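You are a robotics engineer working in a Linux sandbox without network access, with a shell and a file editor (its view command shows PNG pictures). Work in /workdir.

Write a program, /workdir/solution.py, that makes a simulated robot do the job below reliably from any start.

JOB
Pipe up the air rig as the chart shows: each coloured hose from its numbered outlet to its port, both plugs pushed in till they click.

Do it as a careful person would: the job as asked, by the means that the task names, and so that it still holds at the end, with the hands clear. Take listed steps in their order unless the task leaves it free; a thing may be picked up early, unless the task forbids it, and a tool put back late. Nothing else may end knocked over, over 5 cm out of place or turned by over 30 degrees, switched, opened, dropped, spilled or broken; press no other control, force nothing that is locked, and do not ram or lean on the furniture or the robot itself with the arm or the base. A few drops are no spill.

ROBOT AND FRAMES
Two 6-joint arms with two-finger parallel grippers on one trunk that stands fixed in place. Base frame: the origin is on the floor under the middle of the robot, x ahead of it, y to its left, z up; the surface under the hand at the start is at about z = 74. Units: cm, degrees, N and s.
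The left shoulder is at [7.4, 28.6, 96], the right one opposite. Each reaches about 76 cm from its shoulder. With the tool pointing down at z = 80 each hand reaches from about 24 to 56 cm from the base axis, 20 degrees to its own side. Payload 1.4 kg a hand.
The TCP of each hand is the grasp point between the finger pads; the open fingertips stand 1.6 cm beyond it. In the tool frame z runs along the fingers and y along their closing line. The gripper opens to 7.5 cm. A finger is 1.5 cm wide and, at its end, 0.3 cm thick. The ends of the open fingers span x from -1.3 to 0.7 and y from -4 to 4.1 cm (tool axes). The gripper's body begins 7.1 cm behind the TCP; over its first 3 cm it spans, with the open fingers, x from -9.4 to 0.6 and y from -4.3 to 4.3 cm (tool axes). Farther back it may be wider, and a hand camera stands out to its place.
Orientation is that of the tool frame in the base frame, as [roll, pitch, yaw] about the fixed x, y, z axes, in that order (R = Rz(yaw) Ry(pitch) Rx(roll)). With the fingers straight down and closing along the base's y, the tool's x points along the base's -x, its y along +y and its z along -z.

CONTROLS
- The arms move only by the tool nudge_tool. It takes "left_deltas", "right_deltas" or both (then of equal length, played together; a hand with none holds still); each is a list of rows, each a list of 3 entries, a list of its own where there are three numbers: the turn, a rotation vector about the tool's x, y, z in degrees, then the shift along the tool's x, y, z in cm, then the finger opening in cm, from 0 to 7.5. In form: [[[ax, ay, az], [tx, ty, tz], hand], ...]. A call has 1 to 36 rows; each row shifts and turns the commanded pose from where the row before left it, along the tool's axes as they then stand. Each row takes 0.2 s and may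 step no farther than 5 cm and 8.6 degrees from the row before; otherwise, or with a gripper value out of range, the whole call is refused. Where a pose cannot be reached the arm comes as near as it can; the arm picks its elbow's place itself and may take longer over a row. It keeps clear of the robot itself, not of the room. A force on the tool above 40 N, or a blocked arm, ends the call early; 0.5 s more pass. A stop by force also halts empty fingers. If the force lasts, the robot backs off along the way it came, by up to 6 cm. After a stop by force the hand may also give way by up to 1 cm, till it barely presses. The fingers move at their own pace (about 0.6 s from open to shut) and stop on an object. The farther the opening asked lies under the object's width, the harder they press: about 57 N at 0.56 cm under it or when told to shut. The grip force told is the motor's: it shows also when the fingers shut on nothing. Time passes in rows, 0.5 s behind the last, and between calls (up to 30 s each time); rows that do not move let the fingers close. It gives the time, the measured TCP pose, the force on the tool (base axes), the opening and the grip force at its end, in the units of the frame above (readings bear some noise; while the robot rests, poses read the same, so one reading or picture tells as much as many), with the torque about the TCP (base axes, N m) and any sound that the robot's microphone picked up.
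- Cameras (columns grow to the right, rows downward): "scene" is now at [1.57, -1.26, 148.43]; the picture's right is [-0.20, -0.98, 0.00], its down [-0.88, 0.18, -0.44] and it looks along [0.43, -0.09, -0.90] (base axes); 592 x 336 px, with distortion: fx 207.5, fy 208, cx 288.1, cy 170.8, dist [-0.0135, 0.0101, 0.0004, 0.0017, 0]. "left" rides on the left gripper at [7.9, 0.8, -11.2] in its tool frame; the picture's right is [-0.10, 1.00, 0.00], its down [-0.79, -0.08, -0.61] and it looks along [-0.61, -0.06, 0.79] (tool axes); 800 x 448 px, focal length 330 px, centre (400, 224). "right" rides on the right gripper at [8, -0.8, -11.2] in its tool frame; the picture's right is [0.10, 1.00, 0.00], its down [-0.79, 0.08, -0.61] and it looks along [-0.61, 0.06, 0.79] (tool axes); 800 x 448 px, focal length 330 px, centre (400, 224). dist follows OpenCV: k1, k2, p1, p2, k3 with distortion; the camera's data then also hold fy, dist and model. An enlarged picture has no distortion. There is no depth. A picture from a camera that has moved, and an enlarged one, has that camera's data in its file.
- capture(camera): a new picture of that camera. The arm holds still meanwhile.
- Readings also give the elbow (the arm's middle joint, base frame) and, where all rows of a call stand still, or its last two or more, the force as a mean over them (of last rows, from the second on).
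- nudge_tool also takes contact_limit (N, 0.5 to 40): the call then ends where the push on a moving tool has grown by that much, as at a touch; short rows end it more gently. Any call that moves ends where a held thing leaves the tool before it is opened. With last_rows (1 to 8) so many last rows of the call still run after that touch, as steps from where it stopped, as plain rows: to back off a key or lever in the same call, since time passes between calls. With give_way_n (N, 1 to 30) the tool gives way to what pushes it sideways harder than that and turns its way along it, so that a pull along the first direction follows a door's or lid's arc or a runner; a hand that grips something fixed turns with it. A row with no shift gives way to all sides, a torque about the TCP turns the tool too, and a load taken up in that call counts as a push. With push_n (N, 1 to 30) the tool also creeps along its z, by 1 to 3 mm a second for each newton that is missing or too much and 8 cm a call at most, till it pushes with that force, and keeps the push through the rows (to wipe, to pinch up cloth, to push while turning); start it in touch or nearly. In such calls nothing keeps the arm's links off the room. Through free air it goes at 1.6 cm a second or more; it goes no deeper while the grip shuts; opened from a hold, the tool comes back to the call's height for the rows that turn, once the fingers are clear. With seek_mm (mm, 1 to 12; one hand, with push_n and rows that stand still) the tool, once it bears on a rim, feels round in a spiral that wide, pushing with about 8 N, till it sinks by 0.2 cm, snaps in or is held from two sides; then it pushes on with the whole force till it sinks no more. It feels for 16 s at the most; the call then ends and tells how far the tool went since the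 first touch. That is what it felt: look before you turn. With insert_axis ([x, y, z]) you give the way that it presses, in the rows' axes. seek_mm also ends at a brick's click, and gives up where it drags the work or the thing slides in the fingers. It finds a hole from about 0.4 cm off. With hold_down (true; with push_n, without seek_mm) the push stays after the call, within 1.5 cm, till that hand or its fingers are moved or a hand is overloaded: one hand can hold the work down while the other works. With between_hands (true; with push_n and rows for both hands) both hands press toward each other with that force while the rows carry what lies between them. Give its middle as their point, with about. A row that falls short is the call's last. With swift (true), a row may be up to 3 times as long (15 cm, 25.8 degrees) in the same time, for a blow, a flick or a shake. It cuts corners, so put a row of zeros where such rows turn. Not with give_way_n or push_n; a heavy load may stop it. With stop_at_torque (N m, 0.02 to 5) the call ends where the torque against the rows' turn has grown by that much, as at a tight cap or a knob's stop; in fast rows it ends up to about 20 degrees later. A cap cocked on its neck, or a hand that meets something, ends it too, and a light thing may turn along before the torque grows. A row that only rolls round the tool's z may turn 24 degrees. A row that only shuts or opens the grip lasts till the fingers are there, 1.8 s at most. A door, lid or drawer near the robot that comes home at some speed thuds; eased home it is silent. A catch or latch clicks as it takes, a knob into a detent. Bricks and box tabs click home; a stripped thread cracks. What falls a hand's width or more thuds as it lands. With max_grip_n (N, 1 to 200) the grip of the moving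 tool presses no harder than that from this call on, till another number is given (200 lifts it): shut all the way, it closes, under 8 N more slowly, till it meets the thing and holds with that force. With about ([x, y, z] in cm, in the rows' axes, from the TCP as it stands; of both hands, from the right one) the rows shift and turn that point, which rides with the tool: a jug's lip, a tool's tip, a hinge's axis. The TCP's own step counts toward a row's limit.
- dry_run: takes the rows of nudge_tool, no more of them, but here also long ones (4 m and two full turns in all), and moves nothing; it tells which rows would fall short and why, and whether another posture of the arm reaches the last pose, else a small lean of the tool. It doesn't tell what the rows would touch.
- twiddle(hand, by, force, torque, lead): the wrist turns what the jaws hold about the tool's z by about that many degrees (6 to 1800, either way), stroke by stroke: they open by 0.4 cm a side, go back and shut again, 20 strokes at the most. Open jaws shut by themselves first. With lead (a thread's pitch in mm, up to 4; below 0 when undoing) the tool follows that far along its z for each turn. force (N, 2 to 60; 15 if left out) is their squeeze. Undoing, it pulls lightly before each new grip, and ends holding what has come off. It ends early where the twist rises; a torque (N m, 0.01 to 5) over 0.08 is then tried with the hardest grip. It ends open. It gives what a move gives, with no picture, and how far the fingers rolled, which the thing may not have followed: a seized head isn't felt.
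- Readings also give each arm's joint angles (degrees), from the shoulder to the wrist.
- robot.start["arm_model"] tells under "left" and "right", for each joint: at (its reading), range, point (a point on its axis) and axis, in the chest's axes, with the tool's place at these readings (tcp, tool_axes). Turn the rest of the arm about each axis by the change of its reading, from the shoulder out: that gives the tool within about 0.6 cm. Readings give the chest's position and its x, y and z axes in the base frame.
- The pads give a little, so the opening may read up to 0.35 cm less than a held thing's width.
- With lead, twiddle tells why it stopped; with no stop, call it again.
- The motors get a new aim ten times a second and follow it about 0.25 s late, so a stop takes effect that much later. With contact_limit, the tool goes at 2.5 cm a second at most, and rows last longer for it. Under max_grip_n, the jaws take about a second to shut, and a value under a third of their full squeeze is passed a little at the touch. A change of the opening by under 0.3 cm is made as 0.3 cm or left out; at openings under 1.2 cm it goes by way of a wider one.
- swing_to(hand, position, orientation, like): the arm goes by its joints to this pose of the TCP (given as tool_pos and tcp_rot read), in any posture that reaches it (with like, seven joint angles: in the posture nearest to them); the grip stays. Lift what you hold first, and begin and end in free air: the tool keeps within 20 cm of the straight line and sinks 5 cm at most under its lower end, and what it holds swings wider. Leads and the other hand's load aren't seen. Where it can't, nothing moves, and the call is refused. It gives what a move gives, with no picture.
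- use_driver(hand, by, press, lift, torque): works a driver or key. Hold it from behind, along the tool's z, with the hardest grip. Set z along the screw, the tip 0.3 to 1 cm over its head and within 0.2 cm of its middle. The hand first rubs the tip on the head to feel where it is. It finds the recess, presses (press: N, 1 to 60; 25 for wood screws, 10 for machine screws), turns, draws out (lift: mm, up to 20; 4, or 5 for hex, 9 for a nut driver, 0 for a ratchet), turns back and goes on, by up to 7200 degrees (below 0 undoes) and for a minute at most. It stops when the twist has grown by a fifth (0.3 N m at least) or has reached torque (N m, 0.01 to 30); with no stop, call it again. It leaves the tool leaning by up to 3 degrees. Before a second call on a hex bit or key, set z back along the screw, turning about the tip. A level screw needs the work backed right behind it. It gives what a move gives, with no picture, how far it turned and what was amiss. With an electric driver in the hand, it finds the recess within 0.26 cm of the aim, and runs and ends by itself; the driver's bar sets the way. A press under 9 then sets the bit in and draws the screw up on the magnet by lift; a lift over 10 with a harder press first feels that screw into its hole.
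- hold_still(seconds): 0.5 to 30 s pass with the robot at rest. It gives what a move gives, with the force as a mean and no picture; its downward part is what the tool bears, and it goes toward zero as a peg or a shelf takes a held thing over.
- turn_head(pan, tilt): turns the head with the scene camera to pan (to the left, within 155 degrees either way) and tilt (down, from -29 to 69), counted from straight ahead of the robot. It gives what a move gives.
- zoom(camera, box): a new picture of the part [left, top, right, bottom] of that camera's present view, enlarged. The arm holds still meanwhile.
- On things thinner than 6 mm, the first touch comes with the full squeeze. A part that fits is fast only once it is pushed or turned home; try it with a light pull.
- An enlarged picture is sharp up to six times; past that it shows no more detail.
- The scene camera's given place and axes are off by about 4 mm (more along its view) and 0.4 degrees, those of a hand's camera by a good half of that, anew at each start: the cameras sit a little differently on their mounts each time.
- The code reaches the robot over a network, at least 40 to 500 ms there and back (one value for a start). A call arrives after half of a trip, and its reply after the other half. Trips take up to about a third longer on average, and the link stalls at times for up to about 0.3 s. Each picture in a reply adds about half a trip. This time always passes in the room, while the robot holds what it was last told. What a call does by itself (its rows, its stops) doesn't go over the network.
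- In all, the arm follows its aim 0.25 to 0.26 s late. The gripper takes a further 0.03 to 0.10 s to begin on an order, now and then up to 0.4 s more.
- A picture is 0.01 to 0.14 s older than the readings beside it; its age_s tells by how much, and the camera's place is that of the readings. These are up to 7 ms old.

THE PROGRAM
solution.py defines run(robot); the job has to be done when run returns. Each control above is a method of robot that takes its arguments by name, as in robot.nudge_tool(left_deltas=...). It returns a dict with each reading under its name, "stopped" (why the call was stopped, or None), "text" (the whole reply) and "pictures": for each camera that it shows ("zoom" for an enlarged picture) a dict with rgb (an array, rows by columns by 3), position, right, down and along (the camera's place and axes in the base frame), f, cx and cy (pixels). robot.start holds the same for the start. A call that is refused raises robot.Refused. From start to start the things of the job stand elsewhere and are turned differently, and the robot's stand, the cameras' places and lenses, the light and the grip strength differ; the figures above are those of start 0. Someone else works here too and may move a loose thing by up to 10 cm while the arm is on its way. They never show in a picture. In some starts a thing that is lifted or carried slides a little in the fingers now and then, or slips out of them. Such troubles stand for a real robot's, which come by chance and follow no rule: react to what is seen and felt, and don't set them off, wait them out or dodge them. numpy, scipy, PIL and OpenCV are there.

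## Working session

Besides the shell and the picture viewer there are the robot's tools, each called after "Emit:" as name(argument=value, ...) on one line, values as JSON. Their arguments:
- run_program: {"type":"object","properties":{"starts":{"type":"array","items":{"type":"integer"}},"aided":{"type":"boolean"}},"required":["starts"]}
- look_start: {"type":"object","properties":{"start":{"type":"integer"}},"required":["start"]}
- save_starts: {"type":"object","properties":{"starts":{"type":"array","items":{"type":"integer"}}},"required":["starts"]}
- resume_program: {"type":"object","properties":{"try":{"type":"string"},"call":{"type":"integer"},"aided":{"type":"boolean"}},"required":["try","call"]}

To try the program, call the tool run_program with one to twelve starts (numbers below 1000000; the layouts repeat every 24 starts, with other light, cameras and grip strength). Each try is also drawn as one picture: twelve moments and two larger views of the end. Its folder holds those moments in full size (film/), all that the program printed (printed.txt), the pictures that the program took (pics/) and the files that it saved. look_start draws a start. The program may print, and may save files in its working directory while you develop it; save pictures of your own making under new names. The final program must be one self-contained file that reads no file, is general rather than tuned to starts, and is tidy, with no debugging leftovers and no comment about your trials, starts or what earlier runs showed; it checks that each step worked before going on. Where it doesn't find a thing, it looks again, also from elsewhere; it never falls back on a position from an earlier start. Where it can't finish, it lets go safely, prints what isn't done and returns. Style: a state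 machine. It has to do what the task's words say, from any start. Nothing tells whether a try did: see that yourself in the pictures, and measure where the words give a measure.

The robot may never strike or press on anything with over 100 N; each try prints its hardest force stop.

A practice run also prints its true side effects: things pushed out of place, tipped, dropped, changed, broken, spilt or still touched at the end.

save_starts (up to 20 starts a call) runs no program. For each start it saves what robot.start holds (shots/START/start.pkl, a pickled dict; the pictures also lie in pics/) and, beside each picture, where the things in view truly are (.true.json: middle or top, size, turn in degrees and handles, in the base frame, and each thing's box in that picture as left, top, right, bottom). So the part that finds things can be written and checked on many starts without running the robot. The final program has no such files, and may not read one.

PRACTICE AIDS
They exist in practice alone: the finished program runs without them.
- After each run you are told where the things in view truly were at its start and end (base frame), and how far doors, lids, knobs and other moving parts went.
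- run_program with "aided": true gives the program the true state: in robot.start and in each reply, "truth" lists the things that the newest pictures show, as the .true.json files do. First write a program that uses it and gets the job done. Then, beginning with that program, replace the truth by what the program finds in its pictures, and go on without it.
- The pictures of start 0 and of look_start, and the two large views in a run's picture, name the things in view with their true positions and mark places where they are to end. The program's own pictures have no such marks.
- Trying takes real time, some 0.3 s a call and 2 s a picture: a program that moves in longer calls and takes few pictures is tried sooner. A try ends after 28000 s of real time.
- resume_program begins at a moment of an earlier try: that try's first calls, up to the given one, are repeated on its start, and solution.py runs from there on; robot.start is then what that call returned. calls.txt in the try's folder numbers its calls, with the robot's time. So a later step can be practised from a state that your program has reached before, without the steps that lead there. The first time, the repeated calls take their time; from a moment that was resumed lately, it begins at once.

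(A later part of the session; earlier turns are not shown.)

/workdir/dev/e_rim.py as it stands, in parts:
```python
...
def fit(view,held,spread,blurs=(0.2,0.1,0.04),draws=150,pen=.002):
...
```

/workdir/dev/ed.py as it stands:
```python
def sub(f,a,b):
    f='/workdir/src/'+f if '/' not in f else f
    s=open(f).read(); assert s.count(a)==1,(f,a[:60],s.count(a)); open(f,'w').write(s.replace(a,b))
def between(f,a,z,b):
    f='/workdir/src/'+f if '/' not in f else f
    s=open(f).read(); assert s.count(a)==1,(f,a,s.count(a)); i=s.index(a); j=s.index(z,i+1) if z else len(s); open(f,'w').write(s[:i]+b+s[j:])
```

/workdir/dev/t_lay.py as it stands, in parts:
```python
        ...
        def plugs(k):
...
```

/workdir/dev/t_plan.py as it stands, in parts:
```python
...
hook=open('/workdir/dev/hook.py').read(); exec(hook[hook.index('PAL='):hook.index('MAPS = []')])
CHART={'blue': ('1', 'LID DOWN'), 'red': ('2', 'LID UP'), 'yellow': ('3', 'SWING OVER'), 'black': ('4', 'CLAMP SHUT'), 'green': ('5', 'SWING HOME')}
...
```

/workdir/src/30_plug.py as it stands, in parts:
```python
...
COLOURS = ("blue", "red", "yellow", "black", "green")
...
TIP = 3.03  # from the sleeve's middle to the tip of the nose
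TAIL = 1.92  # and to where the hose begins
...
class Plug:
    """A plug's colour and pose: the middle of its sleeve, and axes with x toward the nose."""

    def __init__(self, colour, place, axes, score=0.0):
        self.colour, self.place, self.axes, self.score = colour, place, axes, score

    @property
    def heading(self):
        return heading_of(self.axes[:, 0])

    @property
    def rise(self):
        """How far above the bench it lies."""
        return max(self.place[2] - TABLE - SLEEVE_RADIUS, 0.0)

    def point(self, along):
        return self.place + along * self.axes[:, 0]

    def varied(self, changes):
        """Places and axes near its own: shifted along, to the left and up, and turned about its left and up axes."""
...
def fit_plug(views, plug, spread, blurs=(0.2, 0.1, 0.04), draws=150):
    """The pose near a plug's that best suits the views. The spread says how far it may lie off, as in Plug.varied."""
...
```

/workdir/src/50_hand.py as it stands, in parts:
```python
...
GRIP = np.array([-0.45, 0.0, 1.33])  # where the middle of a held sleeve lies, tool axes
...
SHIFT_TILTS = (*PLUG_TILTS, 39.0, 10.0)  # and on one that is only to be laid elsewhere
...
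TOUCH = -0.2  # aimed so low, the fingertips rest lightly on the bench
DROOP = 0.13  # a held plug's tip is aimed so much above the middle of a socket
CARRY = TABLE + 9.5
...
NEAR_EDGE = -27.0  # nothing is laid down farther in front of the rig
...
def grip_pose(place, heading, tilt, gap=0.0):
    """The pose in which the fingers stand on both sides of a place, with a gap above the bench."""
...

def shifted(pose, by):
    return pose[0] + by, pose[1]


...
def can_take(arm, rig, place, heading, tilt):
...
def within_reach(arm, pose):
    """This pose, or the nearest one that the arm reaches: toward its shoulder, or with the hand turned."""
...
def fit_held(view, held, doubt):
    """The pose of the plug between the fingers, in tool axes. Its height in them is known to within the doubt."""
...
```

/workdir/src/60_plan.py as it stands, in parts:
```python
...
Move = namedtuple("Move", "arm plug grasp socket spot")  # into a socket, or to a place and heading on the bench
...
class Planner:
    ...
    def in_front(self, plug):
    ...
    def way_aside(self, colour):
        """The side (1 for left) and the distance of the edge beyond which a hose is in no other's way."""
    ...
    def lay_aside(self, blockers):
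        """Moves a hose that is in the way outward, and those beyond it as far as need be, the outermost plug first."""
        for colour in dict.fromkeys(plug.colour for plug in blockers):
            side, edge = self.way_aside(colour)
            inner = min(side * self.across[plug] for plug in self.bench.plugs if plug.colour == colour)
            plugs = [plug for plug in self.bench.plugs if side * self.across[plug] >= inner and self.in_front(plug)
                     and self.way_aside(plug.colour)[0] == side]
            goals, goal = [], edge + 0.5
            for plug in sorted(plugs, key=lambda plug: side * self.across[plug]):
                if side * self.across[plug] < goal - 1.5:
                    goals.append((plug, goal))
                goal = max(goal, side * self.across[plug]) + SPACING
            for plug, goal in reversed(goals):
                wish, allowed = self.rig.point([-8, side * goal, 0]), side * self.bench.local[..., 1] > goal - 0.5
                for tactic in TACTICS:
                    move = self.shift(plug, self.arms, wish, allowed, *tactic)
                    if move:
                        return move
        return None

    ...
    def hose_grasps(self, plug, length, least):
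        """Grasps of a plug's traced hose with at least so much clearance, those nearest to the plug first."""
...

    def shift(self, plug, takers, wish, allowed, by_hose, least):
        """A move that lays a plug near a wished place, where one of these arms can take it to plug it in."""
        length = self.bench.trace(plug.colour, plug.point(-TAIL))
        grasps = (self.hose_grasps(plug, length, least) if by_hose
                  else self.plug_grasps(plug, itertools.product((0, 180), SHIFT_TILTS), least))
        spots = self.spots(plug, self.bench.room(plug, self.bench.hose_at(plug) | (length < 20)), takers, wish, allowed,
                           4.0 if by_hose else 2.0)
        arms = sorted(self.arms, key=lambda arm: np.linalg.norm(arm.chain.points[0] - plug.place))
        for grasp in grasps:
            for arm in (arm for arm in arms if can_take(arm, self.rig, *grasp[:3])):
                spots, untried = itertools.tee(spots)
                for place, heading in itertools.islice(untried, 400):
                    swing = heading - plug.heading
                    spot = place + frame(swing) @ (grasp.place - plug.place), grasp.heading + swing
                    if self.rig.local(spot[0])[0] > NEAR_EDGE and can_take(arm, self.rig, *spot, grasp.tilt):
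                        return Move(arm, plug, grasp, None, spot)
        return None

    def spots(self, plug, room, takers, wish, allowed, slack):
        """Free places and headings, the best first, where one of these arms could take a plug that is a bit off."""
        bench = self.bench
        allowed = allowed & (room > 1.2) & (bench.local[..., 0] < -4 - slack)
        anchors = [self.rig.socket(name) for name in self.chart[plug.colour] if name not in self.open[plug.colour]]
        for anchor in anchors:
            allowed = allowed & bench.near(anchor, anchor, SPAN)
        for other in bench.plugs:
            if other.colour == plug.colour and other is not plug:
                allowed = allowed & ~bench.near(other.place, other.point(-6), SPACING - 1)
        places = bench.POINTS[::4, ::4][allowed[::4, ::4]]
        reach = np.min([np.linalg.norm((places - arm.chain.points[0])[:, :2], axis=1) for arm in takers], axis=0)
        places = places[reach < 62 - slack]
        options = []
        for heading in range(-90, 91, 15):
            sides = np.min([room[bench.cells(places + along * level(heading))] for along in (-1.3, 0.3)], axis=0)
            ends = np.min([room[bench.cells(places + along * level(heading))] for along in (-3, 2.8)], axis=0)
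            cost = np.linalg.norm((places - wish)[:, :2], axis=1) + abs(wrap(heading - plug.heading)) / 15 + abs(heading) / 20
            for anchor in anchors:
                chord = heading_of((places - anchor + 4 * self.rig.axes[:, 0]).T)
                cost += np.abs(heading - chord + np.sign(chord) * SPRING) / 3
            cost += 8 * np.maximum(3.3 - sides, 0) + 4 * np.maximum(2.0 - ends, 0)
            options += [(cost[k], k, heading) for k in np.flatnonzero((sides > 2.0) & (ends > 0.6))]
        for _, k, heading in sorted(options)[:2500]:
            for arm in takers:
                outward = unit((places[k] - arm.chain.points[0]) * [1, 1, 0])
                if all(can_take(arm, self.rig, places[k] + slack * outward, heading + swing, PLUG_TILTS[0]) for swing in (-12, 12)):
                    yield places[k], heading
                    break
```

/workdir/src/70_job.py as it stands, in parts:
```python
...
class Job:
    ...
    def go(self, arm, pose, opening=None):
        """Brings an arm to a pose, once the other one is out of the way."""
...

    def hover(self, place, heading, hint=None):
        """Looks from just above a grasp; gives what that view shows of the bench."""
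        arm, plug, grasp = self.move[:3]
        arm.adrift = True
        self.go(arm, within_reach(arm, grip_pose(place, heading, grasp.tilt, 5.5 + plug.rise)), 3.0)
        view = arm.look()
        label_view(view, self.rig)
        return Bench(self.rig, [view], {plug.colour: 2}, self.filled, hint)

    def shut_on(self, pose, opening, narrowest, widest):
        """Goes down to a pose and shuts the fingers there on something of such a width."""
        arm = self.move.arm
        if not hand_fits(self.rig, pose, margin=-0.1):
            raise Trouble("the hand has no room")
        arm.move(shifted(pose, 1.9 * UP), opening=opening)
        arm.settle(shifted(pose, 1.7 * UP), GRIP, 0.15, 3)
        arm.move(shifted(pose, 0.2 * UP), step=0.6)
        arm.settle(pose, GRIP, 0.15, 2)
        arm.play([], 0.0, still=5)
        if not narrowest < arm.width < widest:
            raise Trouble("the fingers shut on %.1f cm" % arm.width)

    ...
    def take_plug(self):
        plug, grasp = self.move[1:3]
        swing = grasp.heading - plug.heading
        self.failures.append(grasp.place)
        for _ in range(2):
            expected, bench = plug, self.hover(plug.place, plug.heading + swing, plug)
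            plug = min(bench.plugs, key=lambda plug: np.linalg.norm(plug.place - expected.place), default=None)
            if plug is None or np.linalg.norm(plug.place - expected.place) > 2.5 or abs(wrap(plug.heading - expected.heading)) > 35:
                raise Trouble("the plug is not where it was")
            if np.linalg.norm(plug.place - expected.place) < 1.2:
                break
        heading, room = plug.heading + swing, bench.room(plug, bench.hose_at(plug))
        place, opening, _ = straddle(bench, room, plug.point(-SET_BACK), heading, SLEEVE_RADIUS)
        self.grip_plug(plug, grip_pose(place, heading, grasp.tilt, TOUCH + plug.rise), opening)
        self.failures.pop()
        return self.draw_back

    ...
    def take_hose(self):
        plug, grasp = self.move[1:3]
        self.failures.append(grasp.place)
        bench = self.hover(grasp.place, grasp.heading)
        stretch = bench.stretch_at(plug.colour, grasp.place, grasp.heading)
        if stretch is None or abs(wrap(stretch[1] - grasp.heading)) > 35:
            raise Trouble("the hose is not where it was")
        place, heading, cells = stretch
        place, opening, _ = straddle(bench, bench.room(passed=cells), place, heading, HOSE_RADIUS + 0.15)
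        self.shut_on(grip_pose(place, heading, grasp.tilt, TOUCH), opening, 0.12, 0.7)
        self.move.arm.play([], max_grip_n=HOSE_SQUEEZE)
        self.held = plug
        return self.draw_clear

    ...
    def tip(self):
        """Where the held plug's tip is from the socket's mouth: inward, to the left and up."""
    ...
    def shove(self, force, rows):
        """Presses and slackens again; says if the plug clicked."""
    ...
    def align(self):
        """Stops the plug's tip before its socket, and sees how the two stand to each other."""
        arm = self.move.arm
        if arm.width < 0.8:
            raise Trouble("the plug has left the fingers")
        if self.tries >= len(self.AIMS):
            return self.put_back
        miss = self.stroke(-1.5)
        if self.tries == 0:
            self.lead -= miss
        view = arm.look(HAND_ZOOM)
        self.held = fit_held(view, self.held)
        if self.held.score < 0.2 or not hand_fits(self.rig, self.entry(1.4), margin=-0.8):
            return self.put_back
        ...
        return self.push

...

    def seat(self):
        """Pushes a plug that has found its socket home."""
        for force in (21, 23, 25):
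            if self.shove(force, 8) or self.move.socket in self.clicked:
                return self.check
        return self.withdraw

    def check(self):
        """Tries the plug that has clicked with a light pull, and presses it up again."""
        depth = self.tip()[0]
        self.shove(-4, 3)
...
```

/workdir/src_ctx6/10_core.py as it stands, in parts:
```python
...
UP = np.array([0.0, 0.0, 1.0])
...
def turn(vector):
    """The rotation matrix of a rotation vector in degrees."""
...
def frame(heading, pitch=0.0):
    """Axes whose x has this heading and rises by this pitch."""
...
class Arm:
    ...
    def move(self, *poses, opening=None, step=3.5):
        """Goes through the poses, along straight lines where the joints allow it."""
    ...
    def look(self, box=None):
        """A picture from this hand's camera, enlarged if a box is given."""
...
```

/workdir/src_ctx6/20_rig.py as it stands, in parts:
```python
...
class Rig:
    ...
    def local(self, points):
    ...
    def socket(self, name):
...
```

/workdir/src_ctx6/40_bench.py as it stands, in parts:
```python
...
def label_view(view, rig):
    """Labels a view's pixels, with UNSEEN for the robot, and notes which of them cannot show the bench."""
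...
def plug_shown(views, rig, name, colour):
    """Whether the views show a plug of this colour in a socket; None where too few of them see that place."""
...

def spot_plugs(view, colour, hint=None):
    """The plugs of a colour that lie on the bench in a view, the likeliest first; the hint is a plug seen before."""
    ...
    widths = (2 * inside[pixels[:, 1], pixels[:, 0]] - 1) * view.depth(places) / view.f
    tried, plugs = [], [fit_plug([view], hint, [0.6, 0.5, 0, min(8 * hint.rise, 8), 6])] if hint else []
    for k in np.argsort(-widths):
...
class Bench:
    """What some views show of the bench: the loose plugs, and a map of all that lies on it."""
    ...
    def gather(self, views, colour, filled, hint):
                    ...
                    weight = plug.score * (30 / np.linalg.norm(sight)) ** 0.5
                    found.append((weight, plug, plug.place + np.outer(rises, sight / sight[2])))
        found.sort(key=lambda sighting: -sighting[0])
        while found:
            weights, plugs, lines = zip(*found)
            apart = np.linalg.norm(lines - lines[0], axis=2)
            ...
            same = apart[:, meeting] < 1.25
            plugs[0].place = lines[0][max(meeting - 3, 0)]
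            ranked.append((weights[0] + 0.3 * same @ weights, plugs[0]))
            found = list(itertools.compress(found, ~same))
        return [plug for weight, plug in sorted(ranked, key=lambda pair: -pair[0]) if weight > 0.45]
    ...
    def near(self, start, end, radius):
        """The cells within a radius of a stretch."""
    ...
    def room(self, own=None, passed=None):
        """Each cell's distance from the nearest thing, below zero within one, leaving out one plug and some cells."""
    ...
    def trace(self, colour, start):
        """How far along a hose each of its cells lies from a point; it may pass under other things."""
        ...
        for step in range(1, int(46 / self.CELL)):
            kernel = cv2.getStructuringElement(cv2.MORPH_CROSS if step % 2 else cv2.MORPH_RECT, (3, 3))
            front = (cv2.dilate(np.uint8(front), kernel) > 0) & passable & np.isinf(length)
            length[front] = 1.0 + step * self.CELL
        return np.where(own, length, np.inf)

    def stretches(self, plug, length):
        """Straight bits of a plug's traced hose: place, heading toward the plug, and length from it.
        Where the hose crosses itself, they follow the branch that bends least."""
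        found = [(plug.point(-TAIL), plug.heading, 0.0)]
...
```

```bash
cd /workdir/dev && python - <<'E'
from ed import *
sub('30_plug.py','''    @property
    def rise(self):''','''    @property
    def pitch(self):
        return np.degrees(np.arcsin(self.axes[2, 0]))

    @property
    def rise(self):''')
sub('40_bench.py','''def spot_plugs(view, colour, hint=None):''','''def refit_plug(view, plug):
    """A plug that was seen before, as this view shows it. One that is raised may stand on its nose."""
    if plug.rise < 0.05:
        return fit_plug([view], plug, [0.6, 0.5, 0, 0, 6])
    steepest = np.degrees(np.arcsin(min((plug.rise + 0.8) / TIP, 0.8)))
    guesses = [Plug(plug.colour, plug.place, frame(plug.heading, -dip)) for dip in np.arange(0, steepest, 8)]
    return max((fit_plug([view], guess, [0.6, 0.5, 0.25, 4, 6]) for guess in guesses), key=lambda fit: fit.score)


def spot_plugs(view, colour, hint=None):''')
sub('40_bench.py','[fit_plug([view], hint, [0.6, 0.5, 0, min(8 * hint.rise, 8), 6])] if hint else []','[refit_plug(view, hint)] if hint else []')
sub('40_bench.py','found.append((weight, plug, plug.place + np.outer(rises, sight / sight[2])))','found.append((weight, view, plug, plug.place + np.outer(rises, sight / sight[2])))')
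sub('40_bench.py','weights, plugs, lines = zip(*found)','weights, viewers, plugs, lines = zip(*found)')
sub('40_bench.py','''            plugs[0].place = lines[0][max(meeting - 3, 0)]
            ranked.append((weights[0] + 0.3 * same @ weights, plugs[0]))
''','''            plug = plugs[0]
            if meeting > 3:
                plug = refit_plug(viewers[0], Plug(colour, lines[0][meeting - 2], plug.axes))
            ranked.append((weights[0] + 0.3 * same @ weights, plug))
''')
sub('40_bench.py','''            kernel = cv2.getStructuringElement(cv2.MORPH_CROSS if step % 2 else cv2.MORPH_RECT, (3, 3))
            front = (cv2.dilate(np.uint8(front), kernel) > 0) & passable & np.isinf(length)
            length[front] = 1.0 + step * self.CELL
''','''            kernel = cv2.getStructuringElement(cv2.MORPH_CROSS if step % 2 else cv2.MORPH_RECT, (3, 3))
            last, front = np.uint8(front), (cv2.dilate(np.uint8(front), kernel) > 0) & passable & np.isinf(length)
            if last.any() and not front.any():  # a raised stretch leaves a gap in the map
                gaps = cv2.distanceTransform(np.uint8(np.isinf(length)), cv2.DIST_L2, 5) * self.CELL
                ahead = own & (gaps > 0) & (gaps < 4)
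                front = ahead & (gaps < gaps[ahead].min(initial=4) + 0.5)
            length[front] = 1.0 + step * self.CELL
''')
sub('60_plan.py','''    def shift(self, plug, takers, wish, allowed, by_hose, least):
        """A move that lays a plug near a wished place, where one of these arms can take it to plug it in."""
        length = self.bench.trace(plug.colour, plug.point(-TAIL))
''','''    def anchors(self, colour):
        return [self.rig.socket(name) for name in self.chart[colour] if name not in self.open[colour]]

    def haul(self, plug, grasps):
        """A move that draws a hose far from the near edge, over which its plug hangs."""
        bench = self.bench
        free = (bench.room(plug, bench.map == COLOURS.index(plug.colour)) > 1.0) & (bench.local[..., 0] < -7)
        for grasp, arm in itertools.product(grasps, self.arms):
            if can_take(arm, self.rig, *grasp[:3]):
                places = bench.POINTS[::4, ::4][free[::4, ::4]]
                for anchor in self.anchors(plug.colour):
                    places = places[np.linalg.norm(places - anchor, axis=1) < np.linalg.norm(grasp.place - anchor)]
                for place in sorted(places, key=lambda place: abs(np.linalg.norm(place - plug.place) - 35)):
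                    if can_take(arm, self.rig, place, grasp.heading, grasp.tilt):
                        return Move(arm, plug, grasp, None, (place, grasp.heading))
        return None

    def shift(self, plug, takers, wish, allowed, by_hose, least):
        """A move that lays a plug near a wished place, where one of these arms can take it to plug it in."""
        length = self.bench.trace(plug.colour, plug.point(-TAIL))
        if by_hose and plug.score == 0 and self.rig.local(plug.place)[0] < NEAR_EDGE:
            return self.haul(plug, self.hose_grasps(plug, length, least))
''')
sub('60_plan.py','''        anchors = [self.rig.socket(name) for name in self.chart[plug.colour] if name not in self.open[plug.colour]]
        for anchor in anchors:
            allowed''','''        anchors = self.anchors(plug.colour)
        for anchor in anchors:
            allowed''')
sub('60_plan.py','''if side * self.across[plug] >= inner and self.in_front(plug)
                     and self.way_aside(plug.colour)[0] == side]''','''if side * self.across[plug] >= inner
                     and (plug.colour == colour or self.in_front(plug) and self.way_aside(plug.colour)[0] == side)]''')
sub('50_hand.py','''def shifted(pose, by):''','''def plug_pose(plug, place, heading, tilt, gap):
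    """The same for a plug that may be raised or slant; the tilt counts from its own slant."""
    slant = plug.pitch * np.cos(np.radians(heading - plug.heading))
    tilt = np.clip(tilt + slant, 0, max(SHIFT_TILTS))
    return grip_pose(place, heading, tilt, gap + plug.rise)


def shifted(pose, by):''')
between('70_job.py','    def hover(','    def shut_on','''    def hover(self, pose, hint=None):
        """Looks from just above a grasp; gives what that view shows of the bench."""
        arm, plug = self.move[:2]
        arm.adrift = True
        self.go(arm, within_reach(arm, pose), 3.0)
        view = arm.look()
        label_view(view, self.rig)
        return Bench(self.rig, [view], {plug.colour: 2}, self.filled, hint)

''')
sub('70_job.py','expected, bench = plug, self.hover(plug.place, plug.heading + swing, plug)','expected, bench = plug, self.hover(plug_pose(plug, plug.place, plug.heading + swing, grasp.tilt, HOVER), plug)')
sub('70_job.py','grip_pose(place, heading, grasp.tilt, TOUCH + plug.rise), opening)','plug_pose(plug, place, heading, grasp.tilt, TOUCH), opening)')
sub('70_job.py','bench = self.hover(grasp.place, grasp.heading)','bench = self.hover(grip_pose(*grasp[:3], HOVER))')
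sub('50_hand.py','DROOP = 0.13','HOVER = 5.5  # and from so high, the hand has a last look\nDROOP = 0.13')
sub('70_job.py','self.held = fit_held(view, self.held)\n        if self.held.score < 0.2 ','self.held = fit_held(view, self.held, 0.03 if self.tries else 0.22)\n        if self.held.score < 0.28 ')
between('70_job.py','    def seat(self):','    def check(self):','''    def seat(self):
        """Pushes a plug that has found its socket home. Where it binds, the hand rocks it about its tip."""
        for force, rock in ((21, 0), (22, 3), (23, 3), (23, -9)):
            axes = self.held.axes @ turn([0, rock, 0])
            self.held = Plug(self.held.colour, self.held.point(TIP) - TIP * axes[:, 0], axes)
            if self.shove(force, 8) or self.move.socket in self.clicked:
                return self.check
        return self.withdraw

''')
E
cd .. && sh dev/b.sh; cat dev/t_plan.py
```

```text
from load import *
import time
hook=open('/workdir/dev/hook.py').read(); exec(hook[hook.index('PAL='):hook.index('MAPS = []')])
CHART={'blue': ('1', 'LID DOWN'), 'red': ('2', 'LID UP'), 'yellow': ('3', 'SWING OVER'), 'black': ('4', 'CLAMP SHUT'), 'green': ('5', 'SWING HOME')}
def bench_at(run,k):
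    arms,views=load(run,lambda i,l:l['tag']=='survey' and l['k']==k,True); views=views[-8:]
    arms['left'].other,arms['right'].other=arms['right'],arms['left']
    rig=Rig(arms); l=views[-1].log; rig.place=l['rig']
    for v in views:
        for s,a in arms.items(): a.q=v.log['qs'][s]
        label_view(v,rig)
    filled=l['filled']; loose=Counter(c for c,ns in CHART.items() for n in ns if n not in filled)
    b=Bench(rig,views,loose,filled); b.guess_hidden(loose,filled); return rig,b,filled,views
if __name__=='__main__':
    ims=[]
    for a in sys.argv[1:]:
        run,ks=a.split(':')
        for k in map(int,ks.split(',')):
            rig,b,filled,views=bench_at(run,k); t=time.process_time()
            m=Planner(rig,b,CHART,filled,[]).next_move(); G=m and m.grasp
            print(run,k,'%.1fs'%(time.process_time()-t),m and '%s %s %s h%.0f t%.0f o%.1f %s -> %s' % (m.arm.side, m.plug.colour + (' r%.1f' % m.plug.rise) * int(m.plug.rise > 0.15), G.place[:2], G.heading, G.tilt, G.opening, 'HOSE' * G.by_hose, m.socket or (m.spot[0][:2], round(m.spot[1]))),[n for c,ns in CHART.items() for n in ns if plug_shown(views,rig,n,c)!=(n in filled)])
            ims.append(draw_bench(b,m)[::-1,::-1][110:570,60:1000])
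    cols=2 if len(ims)<=4 else 3 if len(ims)<=9 else 4; w=1600//cols
    sheet(ims,'/workdir/v/a.png',cols,(w,w*460//940),list(range(len(ims))))
```

```bash
cd /workdir/dev && python - <<'E'
from ed import *
between('50_hand.py','def plug_pose(','def shifted(','''def plug_pose(plug, place, heading, tilt, gap):
    """The same for a plug that may be raised or aslant; the tilt is added to its slant."""
    slant = plug.pitch * np.cos(np.radians(heading - plug.heading))
    tcp, axes = grip_pose(place, heading, np.clip(tilt + slant, 0, max(SHIFT_TILTS)))
    return tcp + (gap + max(plug.place[2] - (tcp + axes @ GRIP)[2], 0)) * UP, axes


''')
sub('/workdir/dev/t_plan.py',"(' r%.1f' % m.plug.rise)","(' r%.1f p%.0f' % (m.plug.rise, m.plug.pitch))")
sub('/workdir/dev/hook.py',"(' r%.1f' % m.plug.rise)","(' r%.1f p%.0f' % (m.plug.rise, m.plug.pitch))")
E
grep "^#" ../runs/029_start14/dbg.txt | cut -c1-130 | tail -12; OMP_NUM_THREADS=1 python t_plan.py 030_start18:0,14,15,16,18,21,22,23 030_start20:0,14,15,18
```

```text
#7 call 357 t 598 n=5 cpu 0.0 left black [37.6  25.53] h53 t30 o3.0  -> CLAMP SHUT
#8 call 399 t 670 n=4 cpu 0.0 left yellow [52.91 35.93] h-18 t30 o3.0  -> 3
#9 call 440 t 742 n=3 cpu 0.1 left yellow [43.81 33.03] h44 t30 o3.0  -> (array([27., 24.]), 75)
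#10 call 473 t 796 n=3 cpu 0.0 right yellow [27.06 24.25] h73 t30 o3.0  -> SWING OVER
#11 call 516 t 869 n=2 cpu 0.8 right green [ 40.22 -24.21] h-11 t15 o2.5 HOSE -> (array([ 29.57, -15.6 ]), -36)
#12 call 549 t 921 n=2 cpu 0.1 right green [ 41.61 -23.78] h-47 t30 o3.0  -> SWING HOME
#13 call 592 t 994 n=1 cpu 0.4 right green [ 36.29 -21.96] h12 t15 o2.3 HOSE -> (array([ 31.04, -21.46]), -21)
#14 call 627 t 1047 n=1 cpu 0.2 right green [ 36.15 -17.35] h-31 t15 o2.5 HOSE -> (array([ 28.8 , -18.09]), -49)
#15 call 660 t 1099 n=1 cpu 0.1 right green [ 37.55 -22.67] h14 t15 o2.5 HOSE -> (array([ 31.22, -26.32]), -8)
#16 call 695 t 1155 n=1 cpu 0.2 right green [ 38.75 -20.12] h0 t15 o2.5 HOSE -> (array([ 33.13, -25.65]), -19)
#17 call 730 t 1210 n=1 cpu 0.1 right green [ 37.99 -21.18] h7 t15 o2.5 HOSE -> (array([ 40.05, -20.03]), 118)
#18 call 764 t 1267 n=1 cpu 0.0 right green [ 37.24 -12.85] h72 t30 o2.9  -> 5
030_start18 0 0.1s left yellow [45.46 24.34] h-20 t39 o3.0  -> (array([41., 38.]), -15) []
030_start18 14 0.2s left yellow [40.87  1.17] h-5 t15 o2.5 HOSE -> (array([31.7 ,  0.99]), -3) ['3']
030_start18 15 0.4s right yellow [28.62  4.38] h163 t15 o2.2 HOSE -> (array([34.,  8.]), 163) []
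030_start18 16 0.3s right yellow [31.08  5.63] h150 t15 o2.5 HOSE -> (array([35., -5.]), 150) []
030_start18 18 0.5s right yellow [28.9   7.45] h167 t15 o2.5 HOSE -> (array([31.,  9.]), 167) []
030_start18 21 0.2s left yellow [40.64  0.11] h5 t15 o2.5 HOSE -> (array([31.62, -1.84]), 9) ['3']
030_start18 22 0.5s left yellow [26.5  -5.91] h-166 t15 o2.5 HOSE -> (array([ 34., -14.]), -166) []
030_start18 23 0.8s left yellow [24.28 -9.61] h-160 t15 o2.5 HOSE -> (array([25.,  7.]), -160) []
030_start20 0 0.1s left yellow [37.99 43.49] h32 t30 o3.0  -> (array([39., 54.]), 30) []
030_start20 14 0.0s left yellow r0.4 p-12 [32.69 31.21] h84 t30 o3.0  -> SWING OVER []
030_start20 15 0.0s left yellow r0.8 p-19 [32.97 28.51] h77 t30 o1.3  -> SWING OVER []
030_start20 18 0.0s right yellow r0.7 p-26 [36.15 20.35] h107 t30 o2.9  -> SWING OVER []
```

View /workdir/v/a.png

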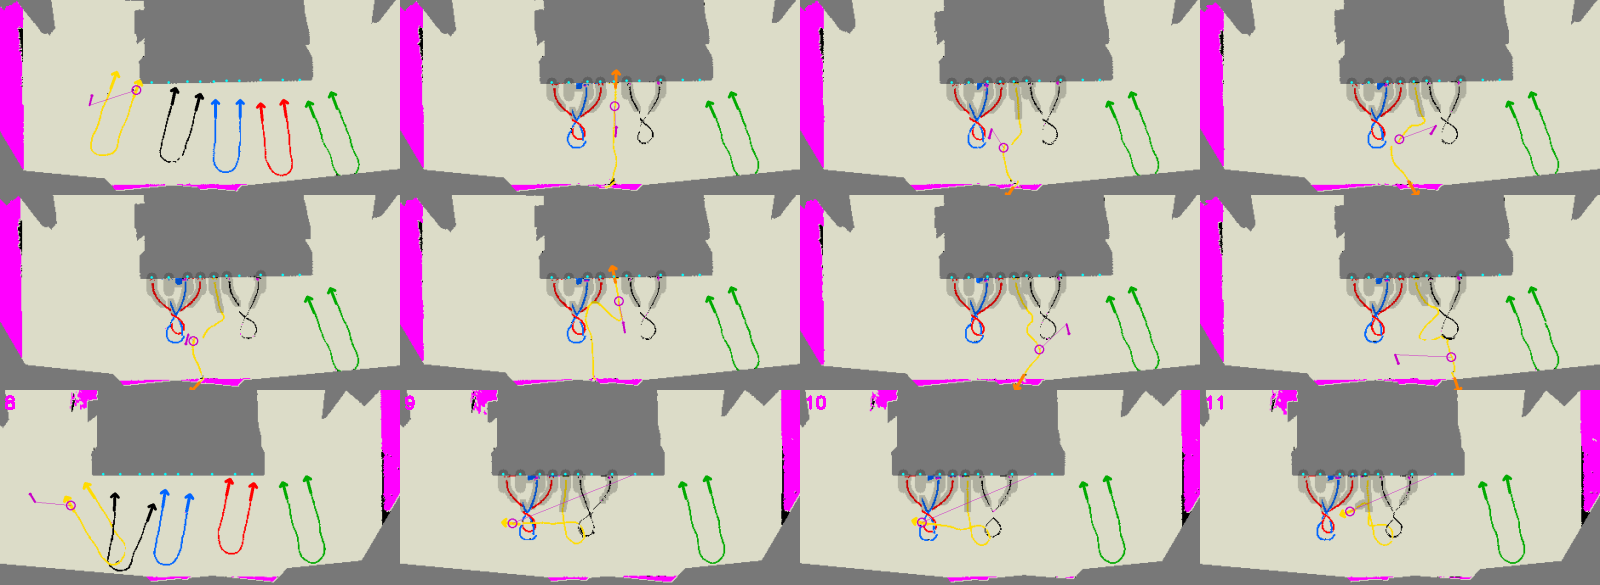

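```bash
cd /workdir/dev && python - <<'E'
from ed import *
between('60_plan.py','    def haul(','    def shift(','''    def haul(self, plug, length, least):
        """A move that draws a hose far from the near edge, over which its plug hangs."""
        bench = self.bench
        free = (bench.room(plug, np.isfinite(length)) > 1.0) & (bench.local[..., 0] < -7)
        for grasp, arm in itertools.product(self.hose_grasps(plug, length, least), self.arms):
            if not can_take(arm, self.rig, *grasp[:3]):
                continue
            places = bench.POINTS[::6, ::6][free[::6, ::6]]
            tether = length[np.isfinite(length)].max() - length[bench.near(grasp.place, grasp.place, 1)].min()
            for anchor in self.anchors(plug.colour):
                places = places[np.linalg.norm(places - anchor, axis=1) < 0.8 * tether]
            gains = np.linalg.norm(places - plug.place, axis=1) - np.linalg.norm(grasp.place - plug.place)
            for k, swing in itertools.product(np.argsort(np.abs(gains - 25)), (0, -35, 35, -70, 70)):
                if gains[k] > 5 and can_take(arm, self.rig, places[k], grasp.heading + swing, grasp.tilt):
                    return Move(arm, plug, grasp, None, (places[k], grasp.heading + swing))
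        return None

''')
sub('60_plan.py','return self.haul(plug, self.hose_grasps(plug, length, least))','return self.haul(plug, length, least)')
sub('/workdir/dev/t_plan.py',"filled=l['filled'];","filled={n:c for c,ns in CHART.items() for n in ns if plug_shown(views,rig,n,c)};")
E
OMP_NUM_THREADS=1 python t_plan.py 030_start18:14,15,16,18,21,22,23,24 029_start14:13,14,15,16
```

```text
030_start18 14 0.3s left yellow [26.7   1.14] h-164 t15 o2.5 HOSE -> (array([ 39.5, -12.5]), -94) []
030_start18 15 0.3s right yellow [28.62  4.38] h163 t15 o2.2 HOSE -> (array([ 41., -14.]), 93) []
030_start18 16 0.2s right yellow [31.08  5.63] h150 t15 o2.5 HOSE -> (array([41.,  4.]), 80) []
030_start18 18 0.2s right yellow [28.9   7.45] h167 t15 o2.5 HOSE -> (array([41., -2.]), 97) []
030_start18 21 0.5s left yellow [31.15  8.43] h20 t15 o2.2 HOSE -> (array([ 39.5, -14. ]), -50) []
030_start18 22 0.2s left yellow [26.5  -5.91] h-166 t15 o2.5 HOSE -> (array([ 39.5, -12.5]), -96) []
030_start18 23 0.2s left yellow [24.28 -9.61] h-160 t15 o2.5 HOSE -> (array([33.5, 17.5]), -125) []
030_start18 24 0.2s left yellow [25.02 -4.86] h-161 t15 o2.5 HOSE -> (array([38. , 20.5]), -126) []
029_start14 13 0.4s right green [ 36.29 -21.96] h12 t15 o2.3 HOSE -> (array([ 31.04, -21.46]), -21) []
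029_start14 14 0.2s right green [ 36.15 -17.35] h-31 t15 o2.5 HOSE -> (array([ 28.8 , -18.09]), -49) []
029_start14 15 0.2s right green [ 37.55 -22.67] h14 t15 o2.5 HOSE -> (array([ 31.22, -26.32]), -8) []
029_start14 16 0.2s right green [ 38.75 -20.12] h0 t15 o2.5 HOSE -> (array([ 33.13, -25.65]), -19) []
```

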